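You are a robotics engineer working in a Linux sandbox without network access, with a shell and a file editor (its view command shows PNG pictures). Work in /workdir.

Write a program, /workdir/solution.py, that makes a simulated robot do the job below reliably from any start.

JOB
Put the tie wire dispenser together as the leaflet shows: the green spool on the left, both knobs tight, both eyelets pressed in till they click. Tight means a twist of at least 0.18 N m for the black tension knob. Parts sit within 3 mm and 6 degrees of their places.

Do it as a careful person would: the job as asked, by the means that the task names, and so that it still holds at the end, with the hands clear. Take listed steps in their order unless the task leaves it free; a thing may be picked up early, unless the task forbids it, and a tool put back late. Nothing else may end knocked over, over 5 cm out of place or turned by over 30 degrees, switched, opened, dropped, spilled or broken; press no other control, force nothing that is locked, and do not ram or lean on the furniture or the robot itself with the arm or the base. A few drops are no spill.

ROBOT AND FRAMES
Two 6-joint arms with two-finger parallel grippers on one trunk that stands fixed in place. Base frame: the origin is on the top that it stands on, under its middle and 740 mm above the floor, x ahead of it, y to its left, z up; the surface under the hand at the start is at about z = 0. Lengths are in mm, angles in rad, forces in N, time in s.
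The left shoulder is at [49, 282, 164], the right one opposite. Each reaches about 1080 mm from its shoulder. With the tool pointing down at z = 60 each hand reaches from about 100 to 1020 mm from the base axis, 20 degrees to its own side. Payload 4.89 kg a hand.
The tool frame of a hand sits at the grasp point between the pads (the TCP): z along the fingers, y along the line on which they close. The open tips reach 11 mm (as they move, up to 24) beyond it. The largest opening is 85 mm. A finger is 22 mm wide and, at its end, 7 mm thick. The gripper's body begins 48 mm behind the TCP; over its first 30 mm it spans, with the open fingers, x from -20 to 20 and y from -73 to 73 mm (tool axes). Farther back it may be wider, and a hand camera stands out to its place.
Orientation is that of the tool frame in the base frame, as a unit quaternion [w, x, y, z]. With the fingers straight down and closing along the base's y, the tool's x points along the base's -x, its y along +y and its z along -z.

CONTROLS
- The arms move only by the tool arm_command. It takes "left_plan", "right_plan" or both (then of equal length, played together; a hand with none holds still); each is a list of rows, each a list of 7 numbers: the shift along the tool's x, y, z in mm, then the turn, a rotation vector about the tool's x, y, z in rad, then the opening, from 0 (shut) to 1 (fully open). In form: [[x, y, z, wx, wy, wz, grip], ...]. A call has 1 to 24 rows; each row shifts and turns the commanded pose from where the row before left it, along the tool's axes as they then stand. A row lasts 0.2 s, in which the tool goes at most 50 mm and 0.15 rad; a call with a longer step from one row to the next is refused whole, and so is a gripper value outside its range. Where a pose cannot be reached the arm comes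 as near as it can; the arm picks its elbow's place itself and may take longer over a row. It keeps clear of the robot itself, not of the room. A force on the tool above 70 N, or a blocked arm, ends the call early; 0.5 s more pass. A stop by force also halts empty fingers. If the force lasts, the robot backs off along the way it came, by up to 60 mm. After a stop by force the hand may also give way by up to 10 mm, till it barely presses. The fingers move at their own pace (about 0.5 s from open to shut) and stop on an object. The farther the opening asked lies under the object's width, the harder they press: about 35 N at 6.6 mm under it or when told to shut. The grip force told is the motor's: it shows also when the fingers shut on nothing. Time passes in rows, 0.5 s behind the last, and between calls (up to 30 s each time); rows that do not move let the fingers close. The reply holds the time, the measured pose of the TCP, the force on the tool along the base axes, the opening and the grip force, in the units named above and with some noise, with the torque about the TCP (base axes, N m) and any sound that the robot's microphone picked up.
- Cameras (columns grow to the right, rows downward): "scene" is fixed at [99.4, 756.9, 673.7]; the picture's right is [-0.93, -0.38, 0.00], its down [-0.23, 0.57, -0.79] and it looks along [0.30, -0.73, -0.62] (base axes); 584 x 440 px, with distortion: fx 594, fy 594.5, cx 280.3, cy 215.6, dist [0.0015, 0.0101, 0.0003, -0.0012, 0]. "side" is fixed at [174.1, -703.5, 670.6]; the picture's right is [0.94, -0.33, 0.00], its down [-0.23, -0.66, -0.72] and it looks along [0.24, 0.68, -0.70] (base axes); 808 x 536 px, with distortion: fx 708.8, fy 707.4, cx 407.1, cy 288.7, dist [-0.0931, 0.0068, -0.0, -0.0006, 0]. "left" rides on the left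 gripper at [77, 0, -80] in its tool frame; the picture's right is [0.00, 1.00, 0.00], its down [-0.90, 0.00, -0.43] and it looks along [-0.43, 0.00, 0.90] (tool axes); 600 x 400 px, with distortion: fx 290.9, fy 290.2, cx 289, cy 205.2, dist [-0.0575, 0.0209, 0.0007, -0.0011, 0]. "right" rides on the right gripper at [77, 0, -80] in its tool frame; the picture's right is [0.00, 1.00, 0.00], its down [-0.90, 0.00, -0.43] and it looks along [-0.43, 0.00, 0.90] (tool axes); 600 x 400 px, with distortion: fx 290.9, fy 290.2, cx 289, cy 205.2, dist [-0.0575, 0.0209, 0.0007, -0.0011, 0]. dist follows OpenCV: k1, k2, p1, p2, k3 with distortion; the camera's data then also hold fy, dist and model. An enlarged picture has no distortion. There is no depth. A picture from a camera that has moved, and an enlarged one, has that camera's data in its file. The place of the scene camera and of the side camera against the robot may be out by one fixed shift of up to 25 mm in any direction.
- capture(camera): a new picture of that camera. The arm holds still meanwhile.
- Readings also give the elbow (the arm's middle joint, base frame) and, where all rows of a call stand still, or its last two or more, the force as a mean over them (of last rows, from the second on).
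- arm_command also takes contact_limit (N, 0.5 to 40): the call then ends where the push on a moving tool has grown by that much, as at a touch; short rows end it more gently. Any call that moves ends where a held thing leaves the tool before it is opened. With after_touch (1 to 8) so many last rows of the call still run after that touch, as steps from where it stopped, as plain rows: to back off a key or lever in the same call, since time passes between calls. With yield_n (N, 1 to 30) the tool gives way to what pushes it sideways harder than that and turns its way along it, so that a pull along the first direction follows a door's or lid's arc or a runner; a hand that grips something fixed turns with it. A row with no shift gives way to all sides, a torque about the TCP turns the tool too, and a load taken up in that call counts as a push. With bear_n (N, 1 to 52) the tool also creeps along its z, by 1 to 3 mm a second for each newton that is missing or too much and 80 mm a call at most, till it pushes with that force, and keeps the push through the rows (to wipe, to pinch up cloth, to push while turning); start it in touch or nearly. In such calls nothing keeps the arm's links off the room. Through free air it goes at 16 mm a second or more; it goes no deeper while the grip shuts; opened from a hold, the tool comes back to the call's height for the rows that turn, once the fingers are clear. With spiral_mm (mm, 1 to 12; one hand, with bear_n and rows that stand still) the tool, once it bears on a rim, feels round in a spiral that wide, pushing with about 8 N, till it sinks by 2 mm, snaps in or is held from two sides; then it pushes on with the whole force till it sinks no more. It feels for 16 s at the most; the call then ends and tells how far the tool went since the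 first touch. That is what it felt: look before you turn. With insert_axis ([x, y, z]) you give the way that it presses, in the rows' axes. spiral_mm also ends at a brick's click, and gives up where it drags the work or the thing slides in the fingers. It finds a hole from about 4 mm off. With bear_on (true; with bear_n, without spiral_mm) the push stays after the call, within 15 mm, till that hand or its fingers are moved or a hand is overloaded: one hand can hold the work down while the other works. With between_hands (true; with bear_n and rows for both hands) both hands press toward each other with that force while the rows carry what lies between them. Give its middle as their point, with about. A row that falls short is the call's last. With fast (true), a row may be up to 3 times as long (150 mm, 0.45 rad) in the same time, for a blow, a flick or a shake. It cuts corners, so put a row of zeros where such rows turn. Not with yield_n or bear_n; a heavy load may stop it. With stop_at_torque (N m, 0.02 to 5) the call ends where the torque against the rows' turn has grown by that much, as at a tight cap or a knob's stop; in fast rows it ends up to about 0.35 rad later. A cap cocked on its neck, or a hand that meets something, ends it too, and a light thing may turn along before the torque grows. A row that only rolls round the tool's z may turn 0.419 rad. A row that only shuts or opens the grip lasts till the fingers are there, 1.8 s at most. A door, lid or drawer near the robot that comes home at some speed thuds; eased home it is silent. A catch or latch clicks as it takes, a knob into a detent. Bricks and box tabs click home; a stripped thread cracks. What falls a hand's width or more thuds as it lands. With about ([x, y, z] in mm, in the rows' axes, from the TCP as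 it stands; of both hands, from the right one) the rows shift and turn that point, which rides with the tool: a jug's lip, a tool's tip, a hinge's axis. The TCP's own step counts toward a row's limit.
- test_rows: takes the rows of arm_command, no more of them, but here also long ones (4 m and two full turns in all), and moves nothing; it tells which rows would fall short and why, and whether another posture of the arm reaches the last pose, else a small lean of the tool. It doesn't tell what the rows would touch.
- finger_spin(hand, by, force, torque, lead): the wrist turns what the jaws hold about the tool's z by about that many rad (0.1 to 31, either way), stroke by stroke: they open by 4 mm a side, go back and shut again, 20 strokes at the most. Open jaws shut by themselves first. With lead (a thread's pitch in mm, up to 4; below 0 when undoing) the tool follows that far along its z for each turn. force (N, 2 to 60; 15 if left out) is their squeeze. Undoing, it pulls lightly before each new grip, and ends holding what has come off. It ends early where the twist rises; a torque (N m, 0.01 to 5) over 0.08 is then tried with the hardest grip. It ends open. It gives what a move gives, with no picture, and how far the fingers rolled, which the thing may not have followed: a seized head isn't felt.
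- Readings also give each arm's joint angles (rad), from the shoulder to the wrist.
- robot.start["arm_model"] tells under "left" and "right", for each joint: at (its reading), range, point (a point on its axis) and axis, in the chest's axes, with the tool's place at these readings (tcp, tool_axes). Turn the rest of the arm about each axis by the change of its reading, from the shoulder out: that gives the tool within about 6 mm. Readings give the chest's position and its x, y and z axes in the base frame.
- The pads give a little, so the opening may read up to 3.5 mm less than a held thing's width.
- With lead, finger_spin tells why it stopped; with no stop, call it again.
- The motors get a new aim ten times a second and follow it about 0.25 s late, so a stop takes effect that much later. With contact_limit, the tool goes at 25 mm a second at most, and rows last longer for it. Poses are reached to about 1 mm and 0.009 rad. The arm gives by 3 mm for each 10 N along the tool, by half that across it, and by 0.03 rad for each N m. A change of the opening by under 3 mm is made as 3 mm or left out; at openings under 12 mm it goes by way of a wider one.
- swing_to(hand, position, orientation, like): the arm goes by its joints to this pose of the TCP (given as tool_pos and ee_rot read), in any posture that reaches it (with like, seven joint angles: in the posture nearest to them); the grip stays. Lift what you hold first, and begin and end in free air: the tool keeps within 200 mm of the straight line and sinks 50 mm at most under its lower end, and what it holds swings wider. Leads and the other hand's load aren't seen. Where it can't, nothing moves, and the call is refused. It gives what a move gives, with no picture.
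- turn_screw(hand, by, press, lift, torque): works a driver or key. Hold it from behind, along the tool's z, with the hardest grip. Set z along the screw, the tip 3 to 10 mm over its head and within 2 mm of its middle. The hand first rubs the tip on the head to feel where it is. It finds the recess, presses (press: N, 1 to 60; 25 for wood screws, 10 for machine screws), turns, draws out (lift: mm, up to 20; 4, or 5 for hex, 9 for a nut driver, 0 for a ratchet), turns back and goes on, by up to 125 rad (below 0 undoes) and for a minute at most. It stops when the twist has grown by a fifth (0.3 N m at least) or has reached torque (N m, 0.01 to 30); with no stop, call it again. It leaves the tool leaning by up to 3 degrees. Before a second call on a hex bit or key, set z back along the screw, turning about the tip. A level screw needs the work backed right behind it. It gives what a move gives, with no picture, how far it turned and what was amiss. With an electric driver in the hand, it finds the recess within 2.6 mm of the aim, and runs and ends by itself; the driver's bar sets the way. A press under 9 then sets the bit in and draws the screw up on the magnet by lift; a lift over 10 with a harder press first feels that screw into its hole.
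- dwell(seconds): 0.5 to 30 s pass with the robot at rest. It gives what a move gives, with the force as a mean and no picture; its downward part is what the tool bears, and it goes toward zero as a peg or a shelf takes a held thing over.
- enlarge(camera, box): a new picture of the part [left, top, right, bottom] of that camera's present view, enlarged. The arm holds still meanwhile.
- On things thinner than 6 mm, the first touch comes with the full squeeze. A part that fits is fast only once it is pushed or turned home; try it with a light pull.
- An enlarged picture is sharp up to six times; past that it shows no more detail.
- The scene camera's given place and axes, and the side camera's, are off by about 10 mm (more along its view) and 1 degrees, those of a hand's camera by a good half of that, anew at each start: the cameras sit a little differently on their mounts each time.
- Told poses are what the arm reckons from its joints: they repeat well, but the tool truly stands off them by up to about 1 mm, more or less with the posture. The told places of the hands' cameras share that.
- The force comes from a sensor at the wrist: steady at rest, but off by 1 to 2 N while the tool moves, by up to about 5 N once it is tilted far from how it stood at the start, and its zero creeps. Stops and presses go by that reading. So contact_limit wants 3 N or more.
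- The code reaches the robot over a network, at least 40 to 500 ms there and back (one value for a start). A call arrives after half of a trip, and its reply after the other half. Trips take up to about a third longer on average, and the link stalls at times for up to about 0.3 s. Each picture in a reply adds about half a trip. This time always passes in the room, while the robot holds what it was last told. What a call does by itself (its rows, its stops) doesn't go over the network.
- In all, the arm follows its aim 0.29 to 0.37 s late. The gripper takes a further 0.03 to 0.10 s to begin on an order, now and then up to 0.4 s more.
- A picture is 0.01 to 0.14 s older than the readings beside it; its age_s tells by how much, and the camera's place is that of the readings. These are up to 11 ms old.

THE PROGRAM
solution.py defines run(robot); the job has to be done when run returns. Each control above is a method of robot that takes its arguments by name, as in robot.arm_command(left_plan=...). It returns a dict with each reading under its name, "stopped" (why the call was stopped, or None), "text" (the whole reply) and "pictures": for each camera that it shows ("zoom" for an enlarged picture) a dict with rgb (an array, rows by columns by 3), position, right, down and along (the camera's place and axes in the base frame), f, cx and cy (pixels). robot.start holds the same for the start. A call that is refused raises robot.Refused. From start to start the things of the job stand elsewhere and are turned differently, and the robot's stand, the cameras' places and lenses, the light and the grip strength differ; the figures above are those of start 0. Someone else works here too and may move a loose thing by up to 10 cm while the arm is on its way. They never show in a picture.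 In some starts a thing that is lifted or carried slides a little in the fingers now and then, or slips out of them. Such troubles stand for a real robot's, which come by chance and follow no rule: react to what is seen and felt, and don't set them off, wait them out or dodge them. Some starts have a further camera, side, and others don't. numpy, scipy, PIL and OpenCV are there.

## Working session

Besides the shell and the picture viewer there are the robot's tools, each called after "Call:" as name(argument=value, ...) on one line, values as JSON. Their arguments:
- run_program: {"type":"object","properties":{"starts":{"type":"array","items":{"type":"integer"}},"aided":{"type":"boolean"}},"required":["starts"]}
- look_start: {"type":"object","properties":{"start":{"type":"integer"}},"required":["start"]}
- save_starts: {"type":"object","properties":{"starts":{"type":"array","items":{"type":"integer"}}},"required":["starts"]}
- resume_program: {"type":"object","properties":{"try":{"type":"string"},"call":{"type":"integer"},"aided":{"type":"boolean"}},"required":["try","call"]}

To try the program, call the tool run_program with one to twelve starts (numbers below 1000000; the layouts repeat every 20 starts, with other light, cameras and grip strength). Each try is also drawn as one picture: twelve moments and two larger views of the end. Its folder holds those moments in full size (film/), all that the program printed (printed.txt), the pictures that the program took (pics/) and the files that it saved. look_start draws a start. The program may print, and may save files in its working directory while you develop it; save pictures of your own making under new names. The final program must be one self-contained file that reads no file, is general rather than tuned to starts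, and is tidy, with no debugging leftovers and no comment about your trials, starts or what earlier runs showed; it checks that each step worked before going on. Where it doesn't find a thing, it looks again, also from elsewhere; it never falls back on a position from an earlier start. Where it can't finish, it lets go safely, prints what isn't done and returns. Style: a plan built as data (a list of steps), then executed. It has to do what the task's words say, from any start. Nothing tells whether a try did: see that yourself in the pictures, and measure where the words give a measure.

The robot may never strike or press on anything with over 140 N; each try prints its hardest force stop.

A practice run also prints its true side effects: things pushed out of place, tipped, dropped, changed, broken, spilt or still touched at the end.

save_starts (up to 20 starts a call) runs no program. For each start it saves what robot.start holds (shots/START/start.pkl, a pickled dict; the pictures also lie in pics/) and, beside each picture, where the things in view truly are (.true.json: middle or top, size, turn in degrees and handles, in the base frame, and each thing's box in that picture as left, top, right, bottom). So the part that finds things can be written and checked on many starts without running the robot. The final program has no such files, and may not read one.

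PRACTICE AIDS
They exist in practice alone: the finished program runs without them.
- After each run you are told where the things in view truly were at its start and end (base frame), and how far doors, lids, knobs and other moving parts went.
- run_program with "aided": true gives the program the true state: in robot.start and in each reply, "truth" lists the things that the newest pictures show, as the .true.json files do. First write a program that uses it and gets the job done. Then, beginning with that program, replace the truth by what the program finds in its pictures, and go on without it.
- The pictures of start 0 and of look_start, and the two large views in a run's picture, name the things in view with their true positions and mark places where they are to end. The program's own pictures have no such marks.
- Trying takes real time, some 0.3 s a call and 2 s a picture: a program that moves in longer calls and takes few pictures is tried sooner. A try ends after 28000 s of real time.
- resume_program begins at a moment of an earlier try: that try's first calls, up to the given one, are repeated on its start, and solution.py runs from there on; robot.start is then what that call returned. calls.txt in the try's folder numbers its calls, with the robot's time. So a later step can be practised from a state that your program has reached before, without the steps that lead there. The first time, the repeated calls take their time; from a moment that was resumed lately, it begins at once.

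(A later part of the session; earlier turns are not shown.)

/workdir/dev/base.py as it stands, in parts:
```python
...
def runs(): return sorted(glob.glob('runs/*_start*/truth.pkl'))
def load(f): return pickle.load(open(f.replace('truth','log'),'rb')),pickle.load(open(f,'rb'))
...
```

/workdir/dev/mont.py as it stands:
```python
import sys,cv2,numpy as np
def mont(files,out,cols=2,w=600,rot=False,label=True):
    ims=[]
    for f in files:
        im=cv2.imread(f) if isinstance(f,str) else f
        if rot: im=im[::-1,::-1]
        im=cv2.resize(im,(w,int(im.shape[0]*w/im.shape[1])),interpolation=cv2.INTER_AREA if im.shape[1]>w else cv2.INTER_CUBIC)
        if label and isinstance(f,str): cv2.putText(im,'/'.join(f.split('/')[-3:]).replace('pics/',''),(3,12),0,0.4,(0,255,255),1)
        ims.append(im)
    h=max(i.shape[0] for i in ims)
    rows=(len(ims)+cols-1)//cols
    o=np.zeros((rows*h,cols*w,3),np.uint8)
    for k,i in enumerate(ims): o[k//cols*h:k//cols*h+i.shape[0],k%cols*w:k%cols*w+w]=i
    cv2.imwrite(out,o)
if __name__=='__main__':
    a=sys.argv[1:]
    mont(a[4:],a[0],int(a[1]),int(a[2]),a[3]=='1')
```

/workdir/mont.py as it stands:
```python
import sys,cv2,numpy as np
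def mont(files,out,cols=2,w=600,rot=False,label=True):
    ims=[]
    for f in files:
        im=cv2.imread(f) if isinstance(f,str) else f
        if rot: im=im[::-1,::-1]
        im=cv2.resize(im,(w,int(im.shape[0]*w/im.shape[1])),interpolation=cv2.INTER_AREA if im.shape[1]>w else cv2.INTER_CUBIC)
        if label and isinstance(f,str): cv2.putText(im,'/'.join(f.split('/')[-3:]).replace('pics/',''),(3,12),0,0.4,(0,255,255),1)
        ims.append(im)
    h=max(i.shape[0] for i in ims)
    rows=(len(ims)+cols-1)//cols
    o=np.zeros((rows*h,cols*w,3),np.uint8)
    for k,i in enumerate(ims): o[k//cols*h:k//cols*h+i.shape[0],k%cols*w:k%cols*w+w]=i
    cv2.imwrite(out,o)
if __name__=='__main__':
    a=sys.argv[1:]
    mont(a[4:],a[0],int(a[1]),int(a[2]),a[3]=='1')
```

```bash
cd /workdir && cat dev/base.py dev/c5.py dev/lib0.py
```

```text
import pickle,sys,glob,time
sys.path.insert(0,'dev')
from mont import mont
for f in sorted(glob.glob('src/[0-4]*.py')): exec(compile(open(f).read(),f,'exec'))
np.set_printoptions(precision=2,suppress=True,linewidth=200)
_vi=View.__init__
def _init(s,picture,*a,**k): _vi(s,picture,*a,**k); s.rgb=picture['rgb']
View.__init__=_init
def draw(v,things,text=''):
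    im=(255*(v.rgb[...,::-1]/255.)**.7).astype(np.uint8).copy()
    for t in things:
        for u in v.outline(t)[1]: cv2.circle(im,tuple((u*16).astype(int)),22,(0,255,0),-1,cv2.LINE_AA,4)
    cv2.putText(im,text,(4,24),0,.8,(0,255,255),2)
    return im
def runs(): return sorted(glob.glob('runs/*_start*/truth.pkl'))
def load(f): return pickle.load(open(f.replace('truth','log'),'rb')),pickle.load(open(f,'rb'))
CAL=pickle.load(open('dev/cal.pkl','rb'))
def kind_of(t):
    n=t['name']
    for k,K in (('green',GREEN_SPOOL),('bare',BARE_SPOOL),('pad',PAD),('collar',COLLAR),('knob',KNOB),('eyelet',EYELET),('bridge',BRIDGE)):
        if k in n: return K
def mkview(f,l):
    c=CAL[f,l['hand']]; v=View(l['pic'],Pose(c[2],c[3]),REF.get((f,l['hand']),(0,0,0))); v.screens=[Thing(fingers(round(l['w'])),v.told@CAMERA.inverse())]; v.foot=Thing(FOOT,Pose(c[0],c[1])); return v
def directions(n,low):
    i=np.arange(n); z=1-(1-low)*i/(n-1); a=i*2.39996; r=np.sqrt(1-z*z); return np.stack([r*np.cos(a),r*np.sin(a),z],1)
REF={}
exec(open('dev/base.py').read())
ims=[]
def plan_im(v):
    u=v.project(GRID); return v.sample(v.rgb[...,::-1].copy(),u)*v.shows(u)[...,None].astype(np.uint8)
for f in runs():
    L,T=load(f); F=[t for t in T if 'foot' in t['name']][0]['centre']
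    for h in('left','right'):
        l=[l for l in L if l['tag']=='wide' and l['hand']==h][0]; t0=time.time()
        ft=find_foot(View(l['pic'])); w=mkview(f,l); REF[f,h]=wood_tone(w,w.foot); w=mkview(f,l)
        print(f[14:16],h,'foot',ft.pose.p-[F[0],F[1],14],np.degrees(rotvec(ft.pose.R)[2]).round(1),[(x.pose.p.round(),x.shape.boxes[0,:2,1].round()) for x in find_heaps(w)],round(time.time()-t0,1))
        vs=[mkview(f,l) for l in L if l['tag']=='tile' and l['hand']==h]
        board=fit(Thing(BOARD,w.foot.pose),vs,(5,4,3,2,1.5),(0,0,FIXED,FIXED,FIXED,0)); print('  board',board.pose.p-[F[0],F[1],14],np.degrees(rotvec(board.pose.R)[2]).round(2),round(mean_match(board,vs),2))
        for K in KINDS:
            if (h=='left')!=(K in(PAD,COLLAR,GREEN_SPOOL,BARE_SPOOL)): continue
            t0=time.time(); tr=[np.array(t['centre']) for t in T if kind_of(t) is K]
            Ls=[]
            for v in vs: Ls+=bar_leads(v,[board,w.foot]) if K is BRIDGE else round_leads(K,v,board)
            Ls.sort(key=lambda x:-x[0])
            print('  ',K.name.ljust(14),' '.join('%.2f%s'%(m,'*%d'%d if d<K.width*.7+60*(K is BRIDGE) else '(%d,%d)'%tuple(p.pose.p[:2])) for m,p in Ls[:9] for d in [min(norm((p.pose.p-c)[:2]) for c in tr)]),round(time.time()-t0,1))
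import numpy as np, pickle, time
from scipy.spatial.transform import Rotation as Ro
np.set_printoptions(precision=2,suppress=True,linewidth=200)
def rot(v): return Ro.from_rotvec(v).as_matrix()
def rotvec(R): return Ro.from_matrix(R).as_rotvec()
def down(yaw=0.,pitch=0.,roll=0.):
    return rot([0,0,yaw])@np.diag([-1.,1,-1])@rot([0,pitch,0])@rot([roll,0,0])
class Bot:
    def __init__(s,robot):
        s.r=robot; s.last=robot.start; s.grip={'left':1.,'right':1.}; s.log=[]
    def call(s,name,**k):
        r=getattr(s.r,name)(**k)
        if 'left_tool_pos' in r: s.last=r
        return r
    def pose(s,h):
        q=s.last[h+'_ee_rot']; return np.array(s.last[h+'_tool_pos']),Ro.from_quat(list(q[1:])+list(q[:1])).as_matrix()
    def rows(s,h,p1,R1,step=40,turn=0.13,grip=None,start=None):
        p,R=start or s.pose(h); w=rotvec(R.T@R1); g=s.grip[h] if grip is None else grip
        n=max(1,int(np.ceil(max(np.linalg.norm(p1-p)/step,np.linalg.norm(w)/turn))))
        return [[*((R@rot(w*i/n)).T@(p1-p)/n),*(w/n),g] for i in range(n)]
    def go(s,h,p1,R1=None,step=40,grip=None,**k):
        if R1 is None: R1=s.pose(h)[1]
        if grip is not None: s.grip[h]=grip
        rows=s.rows(h,np.array(p1,float),R1,step)
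        while rows:
            r=s.call('arm_command',**{h+'_plan':[[float(x) for x in r] for r in rows[:24]]},**k); rows=rows[24:]
            if r['stopped']: print('STOP',r['stopped']); break
        return r
    def setgrip(s,h,w):
        s.grip[h]=w/85
        return s.call('arm_command',**{h+'_plan':[[0,0,0,0,0,0,w/85]]})
    def show(s,h,tag=''):
        l=s.last; p,R=s.pose(h)
        print(tag,l['time'],p,'z',R[:,2]*1000,'F',l[h+'_ft_force'],'T',l[h+'_ft_torque'],'w',l[h+'_grip_width'],l[h+'_grip_force'],l['stopped'],{k:v for k,v in l.items() if not k.startswith(('left','right','chest')) and k not in('text','time','stopped','truth','pictures')} or '')
    def zoom(s,h,X,size,tag=''):
        p,R=s.pose(h); c=p+R@[77,0,-80]; A=R@np.array([[0,1,0],[-.9019,0,-.432],[-.432,0,.9019]]).T
        x=A.T@(np.array(X,float)-c); u=289+291*x[0]/x[2]; v=205+291*x[1]/x[2]; hh=min(199,max(33.4,291*size/2/x[2])); hw=hh*1.5
        u=min(max(u,hw),600-hw); v=min(max(v,hh),400-hh)
        r=s.r.enlarge(camera=h,box=[int(round(t)) for t in(u-hw,v-hh,u+hw,v+hh)])
        s.log.append(dict(tag=tag,hand=h,p=p,R=R,w=s.last[h+'_grip_width'],pic=r['pictures']['zoom'],truth=r.get('truth'),q=s.last[h+'_joint angles']))
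        return r
    def cap(s,h,tag=''):
        p,R=s.pose(h); r=s.r.capture(camera=h)
        s.log.append(dict(tag=tag,hand=h,p=p,R=R,w=s.last[h+'_grip_width'],pic=r['pictures'][h],truth=r.get('truth'),q=s.last[h+'_joint angles']))
        return r
    def aim(s,h,X,R,dist):
        """camera axis through X"""
        a=R@[-.432,0,.9019]; return s.go(h,np.array(X)-a*dist-R@[77,0,-80],R)
    def save(s): pickle.dump(s.log,open('log.pkl','wb'))
def things(robot,name): 
    return sorted([t for t in robot.start['truth'] if name in t['name']],key=lambda t:t['centre'][1])
```

View /workdir/start0/pics/000_side.png

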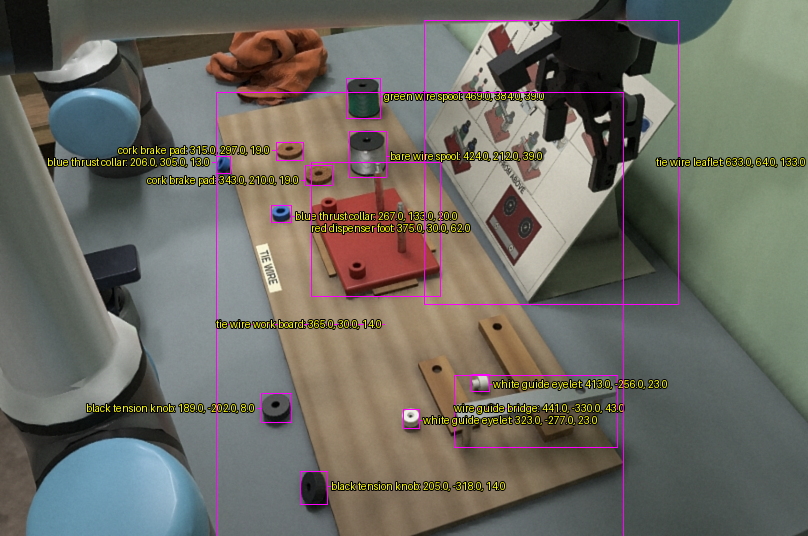

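```bash
cd /workdir && cat dev/e4.py dev/e5.py lst.py dev/mont.py; python lst.py | head -80; ls runs runs/009_start3 shots/0 shots/0/pics
```

```text
def run(robot):
    b=Bot(robot)
    sg={'left':1,'right':-1}; P=down(0,.4456)
    def park(h,y,x=440,z=520): 
        b.go(h,np.array([x,y,z])-P@[77,0,-80],P,step=48); b.call('arm_command',**{h+'_plan':[[0,0,0,0,0,0,1]]})
    for h in sg:
        p,R=b.pose(h); b.go(h,[p[0],p[1],410],R,step=48); park(h,sg[h]*260)
    T={}
    for h in sg:
        r=b.zoom(h,[440,sg[h]*260,0],900,'wide')
        for t in r['truth']: T[t['name'],tuple(t['centre'])]=t
    for t in robot.start['truth']: T[t['name'],tuple(t['centre'])]=t
    F=np.array([t['centre'] for t in T.values() if 'foot' in t['name']][0]); F[2]=40
    parts=[t for t in T.values() if not any(k in t['name'] for k in('foot','board','leaflet','shirt'))]
    pickle.dump(list(T.values()),open('truth.pkl','wb'))
    for h in sg:
        s=sg[h]; o='left' if h=='right' else 'right'
        park(o,F[1]-s*400)
        for yaw,pitch,dist in[(0,.45,340),(-s*1.3,0,250),(0,-.25,250),(s*1.3,0,250)]:
            b.aim(h,F,down(yaw,pitch),dist); b.call('arm_command',**{h+'_plan':[[0,0,0,0,0,0,1]]}); b.zoom(h,F,200 if yaw else 170,'foot')
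        park(h,F[1]+s*260,F[0]+80)
        for dx in(-130,110): b.zoom(h,[F[0]+dx,F[1]+s*260,0],400,'tile')
        mine=[t for t in parts if (s>0)==any(k in t['name'] for k in('pad','collar','spool'))]
        for t in mine:
            b.zoom(h,t['centre'],max(t['size'])*1.3,'far'); b.log[-1]['thing']=t
        for t in sorted(mine,key=lambda t:t['centre'][1]):
            c=np.array(t['centre']); near=np.hypot(c[0]-60,c[1]-s*420)<260
            b.go(h,[max(c[0],300) if near else min(c[0],470),c[1],190 if 'bridge' in t['name'] else 135],down(0,.45 if near else 0),step=48); b.call('arm_command',**{h+'_plan':[[0,0,0,0,0,0,1]]})
            b.zoom(h,c,max(t['size'])*1.2+20,'near'); b.log[-1]['thing']=t
        park(h,F[1]+s*100,F[0]-40,430)
        b.zoom(h,[F[0]-30,F[1]+s*260,0],480,'tile2')
    for l in b.log: l.pop('truth')
    b.save()
import sys
def tip(w): return 24.2-57.3+np.sqrt(57.3**2-(w/2-6)**2)
def run(robot):
    out=sys.stdout; sys.stdout=open('log.txt','w')
    try: main(robot)
    finally: sys.stdout.close(); sys.stdout=out
def main(robot):
    b=Bot(robot)
    T={(t['name'],tuple(t['centre'])):t for t in robot.start['truth']}
    get=lambda n:[t for t in T.values() if n in t['name']]
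    b.go('right',[400,-330,300],down()); b.go('left',[400,330,300],down())
    def fine(h,T,R):
        for i in range(5):
            b.go(h,T,R)
            if np.linalg.norm((b.pose(h)[0]-T)[:2])<.35: break
    def pick(h,X,w,yaw,ztip):
        R=down(yaw); b.go(h,[X[0],X[1],150],R,grip=min(85,w+14)/85)
        fine(h,np.array([X[0],X[1],ztip+tip(w)+20]),R); b.go(h,[X[0],X[1],ztip+tip(w)],R,step=5,contact_limit=8)
        b.setgrip(h,w-8); b.show(h,'gripped'); b.go(h,[X[0],X[1],180],R); b.show(h,'lifted')
    def put(h,X,yaw,z0,z1,lim=8):
        R=down(yaw); b.go(h,[X[0],X[1],180],R); fine(h,np.array([X[0],X[1],z0]),R); b.show(h,'above')
        b.go(h,[X[0],X[1],z1],R,step=4,contact_limit=lim); b.show(h,'down')
    def rel(h,w):
        b.setgrip(h,w); b.show(h,'released'); p,R=b.pose(h); b.go(h,[p[0],p[1],180],R)
    def tr(r,n): print([t for t in r.get('truth',[]) if n in t['name']])
    F=np.array(get('foot')[0]['centre'][:2]); S=F+[27.3,48]
    key=tuple(get('bridge')[0]['centre'][:2]) if get('bridge') else None
    print(F,key)
    if abs(F[1]-80)<1 or key==(465.0,-260.0):
        h='right'; B=get('bridge')[0]; yaw=np.radians(B['yaw']); yaw=(yaw+np.pi/2)%np.pi-np.pi/2
        if yaw<-1.2: yaw+=np.pi
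        pick(h,B['centre'],22,yaw,60); b.zoom(h,b.pose(h)[0]-[0,0,30],200,'inhand'); put(h,F+[-41.7,0],np.pi/2,45+4+46+tip(22),30+46+tip(22)-8,10)
        for f in (10,20):
            r=b.call('arm_command',right_plan=[[0,0,0,0,0,0,b.grip[h]]]*5,bear_n=f); b.show(h,'bear')
        rel(h,34); r=b.zoom(h,[F[0]-42,F[1],70],200,'after'); tr(r,'bridge')
        for E,s in zip(get('eyelet'),(1,-1)):
            pick(h,E['centre'],18,0,23); b.zoom(h,b.pose(h)[0]-[0,0,20],60,'inhand'); put(h,F+[-41.7,s*48],np.pi/2 if s>0 else 0,88+3+9+tip(18),88+2+tip(18)-3,5)
            if s>0:
                for f in (8,12,16,20,25,30):
                    r=b.call('arm_command',right_plan=[[0,0,0,0,0,0,b.grip[h]]]*5,bear_n=f); b.show(h,'bear')
            else:
                for i in range(14):
                    r=b.call('arm_command',right_plan=[[0,0,1,0,0,0,b.grip[h]]]+[[0,0,0,0,0,0,b.grip[h]]]*2); b.show(h,'step')
                    if r['right_ft_force'][2]>32: break
            print(r['text'][-300:]); tr(r,'eyelet')
            rel(h,30); r=b.zoom(h,[F[0]-42,F[1]+s*48,90],60,'after'); tr(r,'eyelet')
    else:
        flat=lambda n:sorted([t for t in get(n) if t['tilt']==0 and t['foot_top_z'][0]>13],key=lambda t:-t['centre'][0])[0]['centre']
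        pick('left',flat('pad'),42,0,15.5); put('left',S,0,109+4+1.5+tip(42),109-44); rel('left',50)
        pick('left',flat('green'),54,0,44); put('left',S,0,109+4+30+tip(54),39+30+tip(54)-3); rel('left',64)
        pick('left',flat('collar'),26,0,16); put('left',S,0,109+4+2+tip(26),89+2+tip(26)-3); rel('left',36)
        b.go('left',[400,400,250],down())
        h='right'
        pick(h,flat('knob'),32,0,17)
        if abs(F[0]-325)<1:
            b.go(h,[S[0],S[1],180],down()); q6=b.last['right_joint angles'][-1]; print('q6',q6)
            def roll(a,grip,dz=0,step=.41,**k):
                n=int(np.ceil(abs(a)/step)); r=b.call('arm_command',right_plan=[[0,0,dz/n,0,0,a/n,grip/85]]*n,**k); return r
            roll(-2.8-q6,24); b.show(h,'wound'); print(b.last['right_joint angles'])
            R=b.pose(h)[1]; yaw=np.arctan2(-R[0,1],R[1,1])
            put(h,S,yaw,109+4+3+tip(32),109+3+tip(32)-4,5)
            for i in range(8):
                r=roll(5.6,24,dz=0,bear_n=5,stop_at_torque=0.1) if i<2 else roll(5.6,24,dz=5.6/6.283*1.25,stop_at_torque=0.1); b.show(h,'turn'); print(r['right_joint angles']); tr(r,'knob')
                if r['stopped']: break
                b.setgrip(h,42); roll(-2.8-b.last['right_joint angles'][-1],42); b.setgrip(h,24); b.show(h,'regrip')
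            b.setgrip(h,42); roll(-2.0-b.last['right_joint angles'][-1],42); b.setgrip(h,10); b.show(h,'regrip')
            for i in range(24):
                r=b.call('arm_command',right_plan=[[0,0,0,0,0,.06,10/85]]+[[0,0,0,0,0,0,10/85]]*2); print(r['right_joint angles'][-1],r['right_ft_torque'],r['right_ft_force'],r['right_grip_width'],[t['yaw'] for t in r.get('truth',[]) if 'knob' in t['name']],r.get('sound'))
                if abs(r['right_ft_torque'][2])>.9: break
            print(r['text'])
        else:
            put(h,S,0,109+4+3+tip(32),109+3+tip(32)-4,5)
            r=b.call('arm_command',right_plan=[[0,0,0,0,0,0.3,b.grip[h]]]*8,bear_n=6,stop_at_torque=0.15); b.show(h,'turn')
            r=b.call('finger_spin',hand=h,by=10,force=15); b.show(h,'spin'); tr(r,'knob')
            r=b.call('finger_spin',hand=h,by=10,force=15,lead=1.25); b.show(h,'spin'); tr(r,'knob')
            r=b.call('finger_spin',hand=h,by=20,force=15,torque=.3); b.show(h,'spin'); tr(r,'knob')
            print(r['text'][-300:])
        rel(h,46)
    b.save()
import json,glob,sys
for s in range(20):
    th={}
    for f in sorted(glob.glob(f'shots/{s}/pics/*.true.json')):
        for t in json.load(open(f))['things']:
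            th.setdefault((t['name'],tuple(t['centre'])),(t,[]))[1].append(f.split('_')[-1][:2])
    print('--- start',s)
    for k in sorted(th):
        t,c=th[k]
        print(f"  {t['name']:24s}{str(t['centre']):26s}{str(t.get('size')):24s} yaw {str(t.get('yaw')):6} tilt {str(t.get('tilt')):3} {t.get('foot_top_z')}", {a:b for a,b in t.items() if a not in('name','centre','size','yaw','tilt','foot_top_z','box')} or '')
import sys,cv2,numpy as np
def mont(files,out,cols=2,w=600,rot=False,label=True):
    ims=[]
    for f in files:
        im=cv2.imread(f) if isinstance(f,str) else f
        if rot: im=im[::-1,::-1]
        im=cv2.resize(im,(w,int(im.shape[0]*w/im.shape[1])),interpolation=cv2.INTER_AREA if im.shape[1]>w else cv2.INTER_CUBIC)
        if label and isinstance(f,str): cv2.putText(im,'/'.join(f.split('/')[-3:]).replace('pics/',''),(3,12),0,0.4,(0,255,255),1)
        ims.append(im)
    h=max(i.shape[0] for i in ims)
    rows=(len(ims)+cols-1)//cols
    o=np.zeros((rows*h,cols*w,3),np.uint8)
    for k,i in enumerate(ims): o[k//cols*h:k//cols*h+i.shape[0],k%cols*w:k%cols*w+w]=i
    cv2.imwrite(out,o)
if __name__=='__main__':
    a=sys.argv[1:]
    mont(a[4:],a[0],int(a[1]),int(a[2]),a[3]=='1')
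--- start 0
  bare wire spool         [424.0, 212.0, 39.0]      [55.0, 54.0, 50.0]       yaw -23.0  tilt 0   [14.0, 64.0] 
  black tension knob      [189.0, -202.0, 8.0]      [32.0, 32.0, 16.0]       yaw -110.0 tilt 0   [0.0, 16.0] 
  black tension knob      [205.0, -318.0, 14.0]     [32.0, 32.0, 16.0]       yaw 121.0  tilt 57  [-9.0, 38.0] 
  blue thrust collar      [206.0, 305.0, 13.0]      [26.0, 25.0, 12.0]       yaw -90.0  tilt 47  [0.0, 26.0] 
  blue thrust collar      [267.0, 133.0, 20.0]      [26.0, 25.0, 12.0]       yaw 63.0   tilt 0   [14.0, 26.0] 
  cork brake pad          [315.0, 297.0, 19.0]      [42.0, 42.0, 9.0]        yaw -16.0  tilt 0   [14.0, 23.0] 
  cork brake pad          [343.0, 210.0, 19.0]      [42.0, 42.0, 9.0]        yaw 18.0   tilt 0   [14.0, 23.0] 
  green wire spool        [469.0, 384.0, 39.0]      [55.0, 54.0, 50.0]       yaw 143.0  tilt 0   [14.0, 64.0] 
  red dispenser foot      [375.0, 30.0, 62.0]       [190.0, 130.0, 95.0]     yaw -90.0  tilt 0   [14.0, 109.0] 
  tie wire leaflet        [633.0, 64.0, 133.0]      [420.0, 193.0, 265.0]    yaw -92.0  tilt 0   [0.0, 265.0] 
  tie wire work board     [365.0, 30.0, 14.0]       [860.0, 300.0, 28.0]     yaw -90.0  tilt 0   [0.0, 28.0] 
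  white guide eyelet      [323.0, -277.0, 23.0]     [18.0, 17.0, 17.0]       yaw 83.0   tilt 0   [14.0, 31.0] 
  white guide eyelet      [413.0, -256.0, 23.0]     [18.0, 17.0, 17.0]       yaw -95.0  tilt 90  [11.0, 34.0] 
  wire guide bridge       [441.0, -330.0, 43.0]     [168.0, 22.0, 58.0]      yaw 173.0  tilt 0   [14.0, 72.0] 
--- start 1
  bare wire spool         [466.0, 230.0, 39.0]      [55.0, 54.0, 50.0]       yaw -70.0  tilt 0   [14.0, 64.0] 
  black tension knob      [262.0, -189.0, 22.0]     [32.0, 32.0, 16.0]       yaw -34.0  tilt 0   [14.0, 30.0] 
  black tension knob      [294.0, -266.0, 22.0]     [32.0, 32.0, 16.0]       yaw 151.0  tilt 0   [14.0, 30.0] 
  blue thrust collar      [194.0, 170.0, 6.0]       [26.0, 25.0, 12.0]       yaw -32.0  tilt 0   [0.0, 12.0] 
  blue thrust collar      [344.0, 410.0, 20.0]      [26.0, 25.0, 12.0]       yaw -69.0  tilt 0   [14.0, 26.0] 
  cork brake pad          [205.0, 300.0, 14.0]      [42.0, 42.0, 9.0]        yaw 60.0   tilt 28  [-4.0, 31.0] 
  cork brake pad          [232.0, 35.0, 19.0]       [42.0, 42.0, 9.0]        yaw -111.0 tilt 0   [14.0, 23.0] 
  green wire spool        [496.0, 434.0, 39.0]      [55.0, 54.0, 50.0]       yaw -180.0 tilt 0   [14.0, 64.0] 
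  orange work t-shirt     [354.0, 608.0, 40.0]      None                     yaw None   tilt None None {'corners': [[227.0, 689.0, 7.0], [301.0, 494.0, 6.0], [441.0, 546.0, 71.0], [426.0, 717.0, 7.0]], 'top_z': 129.0, 'own_corners': [[357.0, 726.0, 7.0], [365.0, 590.0, 1.0], [247.0, 707.0, 5.0], [420.0, 687.0, 1.0]], 'lies_open': 0.13, 'neck': [334.0, 479.0, 10.0]}
  red dispenser foot      [375.0, 30.0, 62.0]       [190.0, 130.0, 95.0]     yaw -90.0  tilt 0   [14.0, 109.0] 
  tie wire leaflet        [642.0, 74.0, 133.0]      [420.0, 193.0, 265.0]    yaw -90.0  tilt 0   [0.0, 265.0] 
  tie wire work board     [365.0, 30.0, 14.0]       [860.0, 300.0, 28.0]     yaw -90.0  tilt 0   [0.0, 28.0] 
  white guide eyelet      [312.0, -131.0, 23.0]     [18.0, 17.0, 17.0]       yaw 66.0   tilt 0   [14.0, 31.0] 
  white guide eyelet      [407.0, -295.0, 23.0]     [18.0, 17.0, 17.0]       yaw 77.0   tilt 0   [14.0, 31.0] 
  wire guide bridge       [514.0, -344.0, 29.0]     [168.0, 22.0, 58.0]      yaw 72.0   tilt 0   [0.0, 58.0] 
--- start 2
  bare wire spool         [422.0, 105.0, 39.0]      [55.0, 54.0, 50.0]       yaw -56.0  tilt 0   [14.0, 64.0] 
  black tension knob      [137.0, -285.0, 8.0]      [32.0, 32.0, 16.0]       yaw 13.0   tilt 0   [0.0, 16.0] 
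  black tension knob      [180.0, -361.0, 22.0]     [32.0, 32.0, 16.0]       yaw -53.0  tilt 0   [14.0, 30.0] 
  blue thrust collar      [136.0, 211.0, 6.0]       [26.0, 25.0, 12.0]       yaw -145.0 tilt 0   [0.0, 12.0] 
  blue thrust collar      [314.0, 87.0, 20.0]       [26.0, 25.0, 12.0]       yaw 110.0  tilt 0   [14.0, 26.0] 
  cork brake pad          [192.0, 336.0, 19.0]      [42.0, 42.0, 9.0]        yaw 50.0   tilt 0   [14.0, 23.0] 
  cork brake pad          [303.0, 257.0, 19.0]      [42.0, 42.0, 9.0]        yaw -10.0  tilt 0   [14.0, 23.0] 
  green wire spool        [412.0, 284.0, 39.0]      [55.0, 54.0, 50.0]       yaw -14.0  tilt 0   [14.0, 64.0] 
  red dispenser foot      [325.0, -70.0, 62.0]      [190.0, 130.0, 95.0]     yaw -90.0  tilt 0   [14.0, 109.0] 
  tie wire leaflet        [591.0, -89.0, 133.0]     [420.0, 193.0, 265.0]    yaw -89.0  tilt 0   [0.0, 265.0] 
  tie wire work board     [315.0, -70.0, 14.0]      [860.0, 300.0, 28.0]     yaw -90.0  tilt 0   [0.0, 28.0] 
  white guide eyelet      [257.0, -265.0, 23.0]     [18.0, 17.0, 17.0]       yaw 123.0  tilt 0   [14.0, 31.0] 
  white guide eyelet      [290.0, -416.0, 23.0]     [18.0, 17.0, 17.0]       yaw 143.0  tilt 0   [14.0, 31.0] 
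  wire guide bridge       [435.0, -401.0, 27.0]     [168.0, 22.0, 58.0]      yaw -34.0  tilt 56  [-7.0, 60.0] 
--- start 3
  bare wire spool         [426.0, 232.0, 39.0]      [55.0, 54.0, 50.0]       yaw -96.0  tilt 0   [14.0, 64.0] 
  black tension knob      [156.0, -221.0, 15.0]     [32.0, 32.0, 16.0]       yaw -155.0 tilt 59  [-6.0, 35.0] 
  black tension knob      [195.0, -111.0, 22.0]     [32.0, 32.0, 16.0]       yaw 28.0   tilt 0   [14.0, 30.0] 
  blue thrust collar      [185.0, 262.0, 20.0]      [26.0, 25.0, 12.0]       yaw -53.0  tilt 0   [14.0, 26.0] 
  blue thrust collar      [314.0, 450.0, 20.0]      [26.0, 25.0, 12.0]       yaw 60.0   tilt 0   [14.0, 26.0] 
  cork brake pad          [122.0, 246.0, 5.0]       [42.0, 42.0, 9.0]        yaw 140.0  tilt 0   [0.0, 9.0] 
  cork brake pad          [191.0, 170.0, 19.0]      [42.0, 42.0, 9.0]        yaw 31.0   tilt 0   [14.0, 23.0] 
  green wire spool        [376.0, 421.0, 39.0]      [55.0, 54.0, 50.0]       yaw 89.0   tilt 0   [14.0, 64.0] 
  orange work t-shirt     [304.0, 658.0, 40.0]      None                     yaw None   tilt None None {'corners': [[177.0, 739.0, 7.0], [251.0, 544.0, 6.0], [391.0, 596.0, 71.0], [376.0, 767.0, 7.0]], 'top_z': 129.0, 'own_corners': [[307.0, 776.0, 7.0], [315.0, 640.0, 1.0], [197.0, 757.0, 5.0], [370.0, 737.0, 1.0]], 'lies_open': 0.13, 'neck': [284.0, 529.0, 10.0]}
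  red dispenser foot      [325.0, 80.0, 62.0]       [190.0, 130.0, 95.0]     yaw -90.0  tilt 0   [14.0, 109.0] 
  tie wire leaflet        [591.0, 5.0, 133.0]       [420.0, 193.0, 265.0]    yaw -87.0  tilt 0   [0.0, 265.0] 
  tie wire work board     [315.0, 80.0, 14.0]       [860.0, 300.0, 28.0]     yaw -90.0  tilt 0   [0.0, 28.0] 
  white guide eyelet      [243.0, -89.0, 23.0]      [18.0, 17.0, 17.0]       yaw 53.0   tilt 0   [14.0, 31.0] 
  white guide eyelet      [274.0, -220.0, 23.0]     [18.0, 17.0, 17.0]       yaw 10.0   tilt 0   [14.0, 31.0] 
  wire guide bridge       [304.0, -325.0, 43.0]     [168.0, 22.0, 58.0]      yaw 3.0    tilt 0   [14.0, 72.0] 
--- start 4
  bare wire spool         [389.0, 129.0, 39.0]      [55.0, 54.0, 50.0]       yaw 104.0  tilt 0   [14.0, 64.0] 
  black tension knob      [213.0, -278.0, 22.0]     [32.0, 32.0, 16.0]       yaw -22.0  tilt 0   [14.0, 30.0] 
  black tension knob      [215.0, -367.0, 22.0]     [32.0, 32.0, 16.0]       yaw -49.0  tilt 0   [14.0, 30.0] 
  blue thrust collar      [176.0, 232.0, 20.0]      [26.0, 25.0, 12.0]       yaw -21.0  tilt 0   [14.0, 26.0] 
  blue thrust collar      [260.0, 325.0, 20.0]      [26.0, 25.0, 12.0]       yaw -168.0 tilt 0   [14.0, 26.0] 
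  cork brake pad          [178.0, 291.0, 19.0]      [42.0, 42.0, 9.0]        yaw 144.0  tilt 0   [14.0, 23.0] 
  cork brake pad          [189.0, 374.0, 19.0]      [42.0, 42.0, 9.0]        yaw -153.0 tilt 0   [14.0, 23.0] 
  green wire spool        [444.0, 298.0, 39.0]      [55.0, 54.0, 50.0]       yaw -132.0 tilt 0   [14.0, 64.0] 
  red dispenser foot      [325.0, -20.0, 62.0]      [190.0, 130.0, 95.0]     yaw -90.0  tilt 0   [14.0, 109.0] 
  tie wire leaflet        [597.0, 92.0, 133.0]      [420.0, 193.0, 265.0]    yaw -91.0  tilt 0   [0.0, 265.0] 
  tie wire work board     [315.0, -20.0, 14.0]      [860.0, 300.0, 28.0]     yaw -90.0  tilt 0   [0.0, 28.0] 
  white guide eyelet      [302.0, -220.0, 23.0]     [18.0, 17.0, 17.0]       yaw 35.0   tilt 0   [14.0, 31.0] 
  white guide eyelet      [306.0, -407.0, 23.0]     [18.0, 17.0, 17.0]       yaw 144.0  tilt 0   [14.0, 31.0] 
  wire guide bridge       [426.0, -353.0, 30.0]     [168.0, 22.0, 58.0]      yaw -145.0 tilt 66  [8.0, 51.0] 
--- start 5
  bare wire spool         [418.0, 230.0, 39.0]      [55.0, 54.0, 50.0]       yaw -87.0  tilt 0   [14.0, 64.0] 
  black tension knob      [224.0, -268.0, 22.0]     [32.0, 32.0, 16.0]       yaw 159.0  tilt 0   [14.0, 30.0] 
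runs:
002_start0
003_start0
004_start0
005_start0
006_start0
007_start3
008_start20
008_start22
008_start27
008_start29
008_start31
008_start34
009_start10
009_start19
009_start3
009_start6

runs/009_start3:
calls.txt
film
film.png
log.pkl
log.txt
pics
printed.txt
solution.py

shots/0:
pics
start.pkl

shots/0/pics:
000_left.json
000_left.png
000_left.true.json
000_right.json
000_right.png
000_right.true.json
000_scene.json
000_scene.png
000_scene.true.json
000_side.json
000_side.png
000_side.true.jsonTraceback (most recent call last):
  File "/workdir/lst.py", line 10, in <module>
    print(f"  {t['name']:24s}{str(t['centre']):26s}{str(t.get('size')):24s} yaw {str(t.get('yaw')):6} tilt {str(t.get('tilt')):3} {t.get('foot_top_z')}", {a:b for a,b in t.items() if a not in('name','centre','size','yaw','tilt','foot_top_z','box')} or '')
    ~~~~~^^^^^^^^^^^^^^^^^^^^^^^^^^^^^^^^^^^^^^^^^^^^^^^^^^^^^^^^^^^^^^^^^^^^^^^^^^^^^^^^^^^^^^^^^^^^^^^^^^^^^^^^^^^^^^^^^^^^^^^^^^^^^^^^^^^^^^^^^^^^^^^^^^^^^^^^^^^^^^^^^^^^^^^^^^^^^^^^^^^^^^^^^^^^^^^^^^^^^^^^^^^^^^^^^^^^^^^^^^^^^^^^^^^^^^^^^^^^^^^^^^^^^^
BrokenPipeError: [Errno 32] Broken pipe
```

```bash
cd /workdir && cat > dev/c6.py <<'EOF'
exec(open('dev/base.py').read())
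ims=[]
for f in runs():
    L,T=load(f)
    for h in('left','right'):
        l=[l for l in L if l['tag']=='wide' and l['hand']==h][0]
        im=l['pic']['rgb'][...,::-1].copy(); cv2.putText(im,f[14:16]+h,(4,24),0,.8,(0,255,255),2); ims.append(im)
mont(ims,'v/a.png',4,450)
EOF
python dev/c6.py
```

```text
(no output)
```

View /workdir/v/a.png

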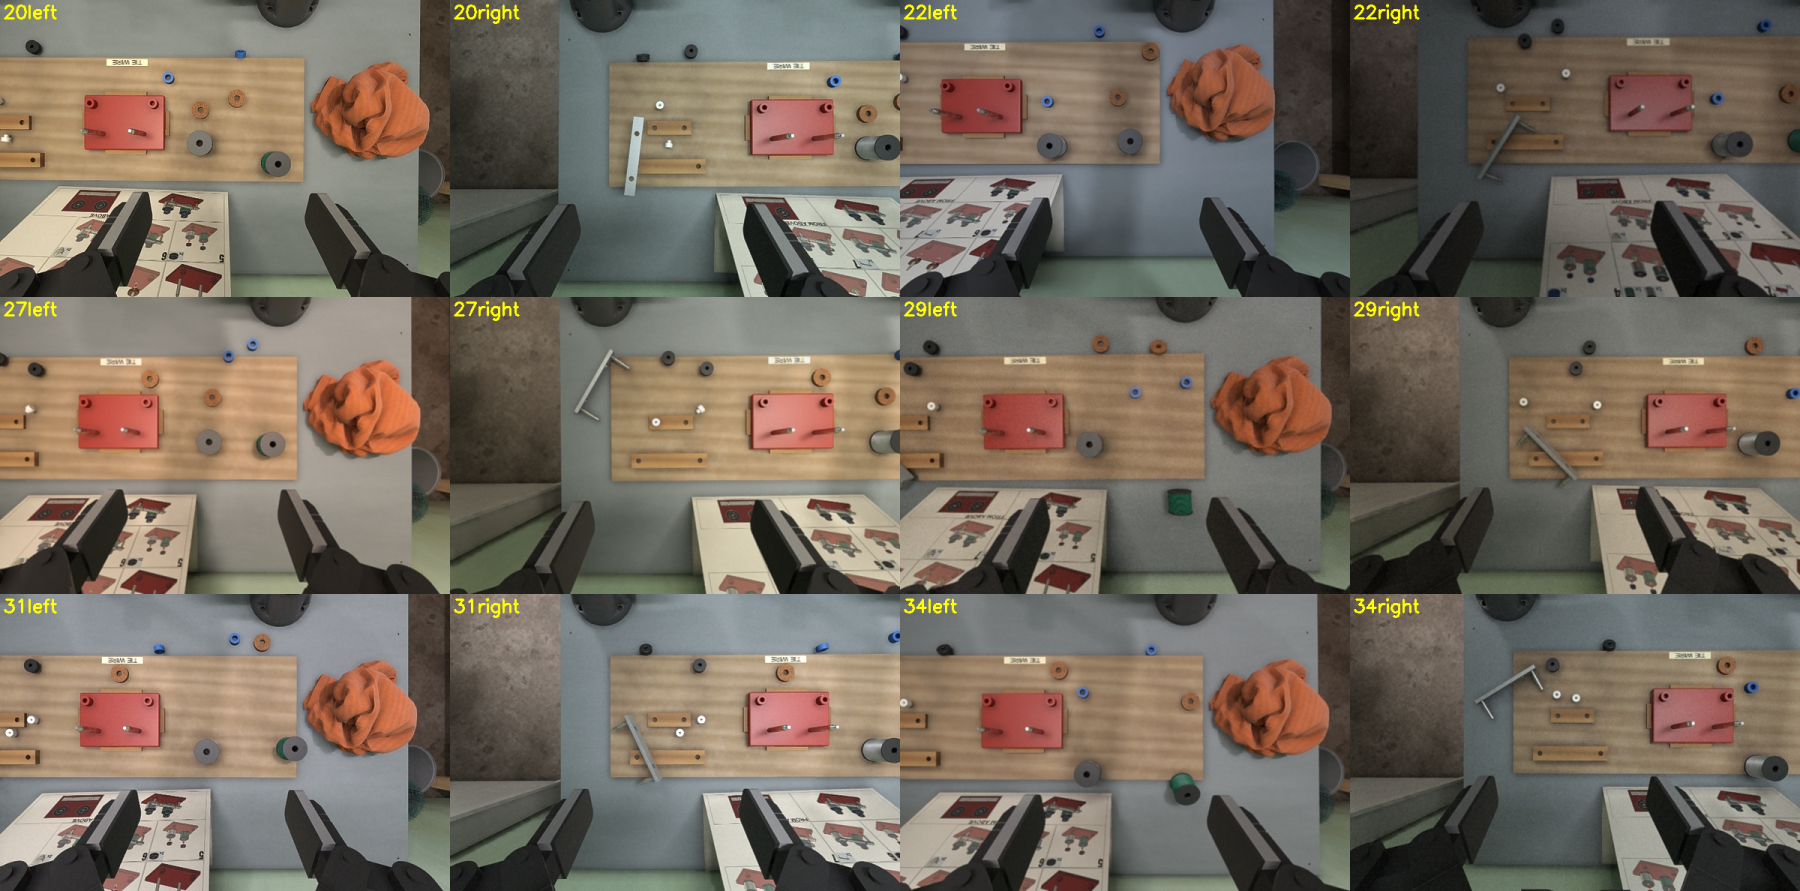

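```bash
cd /workdir && python - <<'EOF'
import pickle,numpy as np
np.set_printoptions(precision=1,suppress=True,linewidth=200)
for s in (0,5,13):
    S=pickle.load(open(f'shots/{s}/start.pkl','rb'))
    if s==0: print(S.keys()); print(S['arm_model']['right']); print(S['arm_model']['left']['joints'][0] if 'joints' in S['arm_model']['left'] else '')
for s in range(20):
    S=pickle.load(open(f'shots/{s}/start.pkl','rb'))
    m=S['arm_model']['right']; J=m['joints'] if 'joints' in m else m
    print(s,S['chest position'],J[0]['point'],J[1]['point'],S['left_tool_pos'],S['right_tool_pos'],list(S['pictures']))
EOF
```

```text
dict_keys(['stopped', 'text', 'time', 'left_tool_pos', 'left_ee_rot', 'left_ft_force', 'left_ft_torque', 'left_grip_width', 'left_grip_force', 'left_joint angles', 'left_elbow', 'right_tool_pos', 'right_ee_rot', 'right_ft_force', 'right_ft_torque', 'right_grip_width', 'right_grip_force', 'right_joint angles', 'right_elbow', 'chest position', 'chest axes', 'pictures', 'arm_model'])
{'at': [0.16074, 0.00681, 0.0, 1.75039, 1.75755, 1.57115, 0.15917], 'range': [[-2.96706, 2.96706], [-1.65806, 1.95477], [0.0, 0.0], [0.03491, 2.86234], [-1.15192, 4.76475], [-2.96706, 2.96706], [-3.05433, 3.05433]], 'point': [[60.0, -420.0, 0.0], [37.9, -283.8, 0.0], [37.9, -283.8, 0.0], [61.8, -412.6, 425.0], [442.0, -351.0, 352.3], [421.7, -225.6, 352.3], [520.4, -209.6, 252.4]], 'axis': [[0.0, 0.0, 1.0], [-0.1601, 0.9871, 0.0], [0.0, 0.0, 0.0], [-0.1601, 0.9871, 0.0], [0.1601, -0.9871, 0.0], [-0.9871, -0.1601, -0.0002], [0.0002, -0.0003, -1.0]], 'slides': [False, False, False, False, False, False, False], 'tcp': [520.4, -209.7, 110.3], 'tool_axes': [[-1.0, -0.0016, -0.0002], [-0.0016, 1.0, -0.0003], [0.0002, -0.0003, -1.0]]}
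Traceback (most recent call last):
  File "<stdin>", line 9, in <module>
KeyError: 0
```

```bash
cd /workdir && python - <<'EOF'
import pickle,numpy as np
np.set_printoptions(precision=1,suppress=True,linewidth=200)
S=pickle.load(open(f'shots/0/start.pkl','rb')); print(S['arm_model']['left'])
for s in range(20):
    S=pickle.load(open(f'shots/{s}/start.pkl','rb'))
    m=S['arm_model']['right']
    print(s,S['chest position'],m['point'][0],S['left_tool_pos'],S['right_tool_pos'],list(S['pictures']))
EOF
cat dev/t.py; cat runs/009_start3/calls.txt | head -20
```

```text
{'at': [0.07802, -0.09076, 0.0, 1.65824, 1.56626, 1.57062, 0.07819], 'range': [[-2.96706, 2.96706], [-1.65806, 1.95477], [0.0, 0.0], [0.03491, 2.86234], [-1.15192, 4.76475], [-2.96706, 2.96706], [-3.05433, 3.05433]], 'point': [[60.0, 420.0, 0.0], [49.2, 282.4, 0.0], [49.2, 282.4, 0.0], [21.1, 416.0, 423.3], [411.9, 385.5, 424.6], [402.0, 258.9, 424.6], [501.6, 251.1, 324.4]], 'axis': [[0.0, 0.0, -1.0], [0.0779, 0.997, 0.0], [0.0, 0.0, 0.0], [0.0779, 0.997, 0.0], [-0.0779, -0.997, 0.0], [0.997, -0.0779, -0.0014], [0.0014, 0.0001, 1.0]], 'slides': [False, False, False, False, False, False, False], 'tcp': [501.4, 251.1, 182.4], 'tool_axes': [[-1.0, -0.0001, 0.0014], [-0.0001, 1.0, -0.0001], [-0.0014, -0.0001, -1.0]]}
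0 [-0.0, 0.0, 164.1] [60.0, -420.0, 0.0] [501.5, 251.1, 346.3] [520.3, -209.9, 274.4] ['scene', 'right', 'left', 'side']
1 [-0.0, 0.0, 164.0] [60.0, -420.0, 0.0] [541.3, 296.8, 284.2] [535.6, -166.6, 342.8] ['scene', 'right', 'left', 'side']
2 [-0.2, 0.1, 164.1] [60.0, -420.0, 0.0] [549.1, 114.6, 293.5] [615.5, -437.6, 263.3] ['scene', 'right', 'left', 'side']
3 [0.1, -0.2, 163.7] [60.0, -420.0, 0.0] [618.1, 419.5, 257.5] [541.3, -149.2, 266.9] ['scene', 'right', 'left', 'side']
4 [-0.0, -0.1, 164.0] [60.0, -420.0, 0.0] [494.8, 264.0, 350.0] [530.3, -182.9, 288.7] ['scene', 'right', 'left', 'side']
5 [-0.1, -0.0, 164.0] [60.0, -420.0, 0.0] [661.8, 283.8, 290.1] [517.1, -217.6, 320.1] ['scene', 'right', 'left', 'side']
6 [-0.1, 0.0, 164.0] [60.0, -420.0, 0.0] [537.8, 335.5, 310.5] [556.0, -76.0, 278.4] ['scene', 'right', 'left', 'side']
7 [0.0, -0.0, 164.1] [60.0, -420.0, 0.0] [555.6, 252.7, 286.6] [530.7, -181.5, 330.5] ['scene', 'right', 'left', 'side']
8 [-0.0, 0.0, 164.1] [60.0, -420.0, 0.0] [670.8, 423.6, 299.2] [545.5, -132.4, 333.9] ['scene', 'right', 'left', 'side']
9 [0.2, -0.0, 164.2] [60.0, -420.0, 0.0] [623.1, 330.9, 314.4] [629.7, -280.1, 317.0] ['scene', 'right', 'left', 'side']
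10 [0.1, 0.0, 163.9] [60.0, -420.0, 0.0] [563.6, 306.3, 320.0] [541.7, -145.1, 301.2] ['scene', 'right', 'left', 'side']
11 [0.2, -0.1, 164.0] [60.0, -420.0, 0.0] [525.0, 198.4, 341.4] [527.9, -191.2, 288.3] ['scene', 'right', 'left', 'side']
12 [0.1, 0.1, 164.1] [60.0, -420.0, 0.0] [582.1, 345.6, 274.8] [548.0, -116.5, 283.8] ['scene', 'right', 'left', 'side']
13 [-0.1, -0.1, 164.0] [60.0, -420.0, 0.0] [559.8, 216.9, 347.5] [501.4, -250.0, 288.4] ['scene', 'right', 'left', 'side']
14 [0.1, 0.1, 164.1] [60.0, -420.0, 0.0] [506.1, 241.3, 359.0] [581.0, -276.3, 263.8] ['scene', 'right', 'left', 'side']
15 [0.0, 0.0, 164.0] [60.0, -420.0, 0.0] [612.6, 336.2, 300.6] [630.6, -315.0, 286.9] ['scene', 'right', 'left', 'side']
16 [-0.1, -0.1, 164.0] [60.0, -420.0, 0.0] [541.3, 148.0, 337.7] [483.2, -284.8, 342.6] ['scene', 'right', 'left', 'side']
17 [0.0, 0.1, 164.1] [60.0, -420.0, 0.0] [535.3, 168.0, 364.9] [504.0, -246.9, 266.3] ['scene', 'right', 'left', 'side']
18 [0.1, -0.1, 164.0] [60.0, -420.0, 0.0] [607.3, 233.1, 335.9] [614.5, -287.6, 300.0] ['scene', 'right', 'left', 'side']
19 [-0.1, 0.2, 164.0] [60.0, -420.0, 0.0] [614.8, 162.1, 300.5] [633.5, -375.2, 341.3] ['scene', 'right', 'left', 'side']
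import pickle,sys,numpy as np,cv2
sys.path.insert(0,'dev')
from mont import mont
ims=[]
for s in range(20):
    S=pickle.load(open(f'shots/{s}/start.pkl','rb'))
    for n in ('scene','side','left','right'):
        p=S['pictures'].get(n)
        if p is None: continue
        A=np.array([p['right'],p['down'],p['along']])
        def pr(X):
            x=A@(np.array(X,float)-p['position']); return np.array([p['cx'],p['cy']])+p['f']*x[:2]/x[2],x[2]
        u,z=pr([30,0,40]); h,w=p['rgb'].shape[:2]
        if z>0 and 0<u[0]<w and 0<u[1]<h:
            im=p['rgb'][...,::-1].copy()
            for X,c in (([0,0,0],(0,0,255)),([50,0,0],(0,255,0)),([100,0,0],(0,255,0)),([0,0,100],(255,0,0)),([0,50,0],(0,255,255))): cv2.circle(im,tuple(pr(X)[0].astype(int)),3,c,-1)
            im=cv2.getRectSubPix(im,(260,260),tuple(u)); cv2.putText(im,f'{s} {n} {np.array(p["position"]).round().astype(int)}',(3,12),0,.4,(0,255,255)); ims.append(im)
mont(ims,'v/a.png',7,260)
1 2.1 s arm_command
2 4.3 s arm_command
3 6.1 s arm_command
4 7.3 s arm_command
5 9.0 s arm_command
6 10.8 s arm_command
7 12.2 s arm_command
8 12.5 s enlarge
9 15.9 s arm_command
10 17.2 s arm_command
11 18.2 s arm_command
12 19.4 s arm_command
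13 20.4 s arm_command
14 21.4 s arm_command
15 23.6 s arm_command
16 25.4 s arm_command
17 27.2 s arm_command
18 28.9 s arm_command
19 30.2 s arm_command
20 30.4 s enlarge
```

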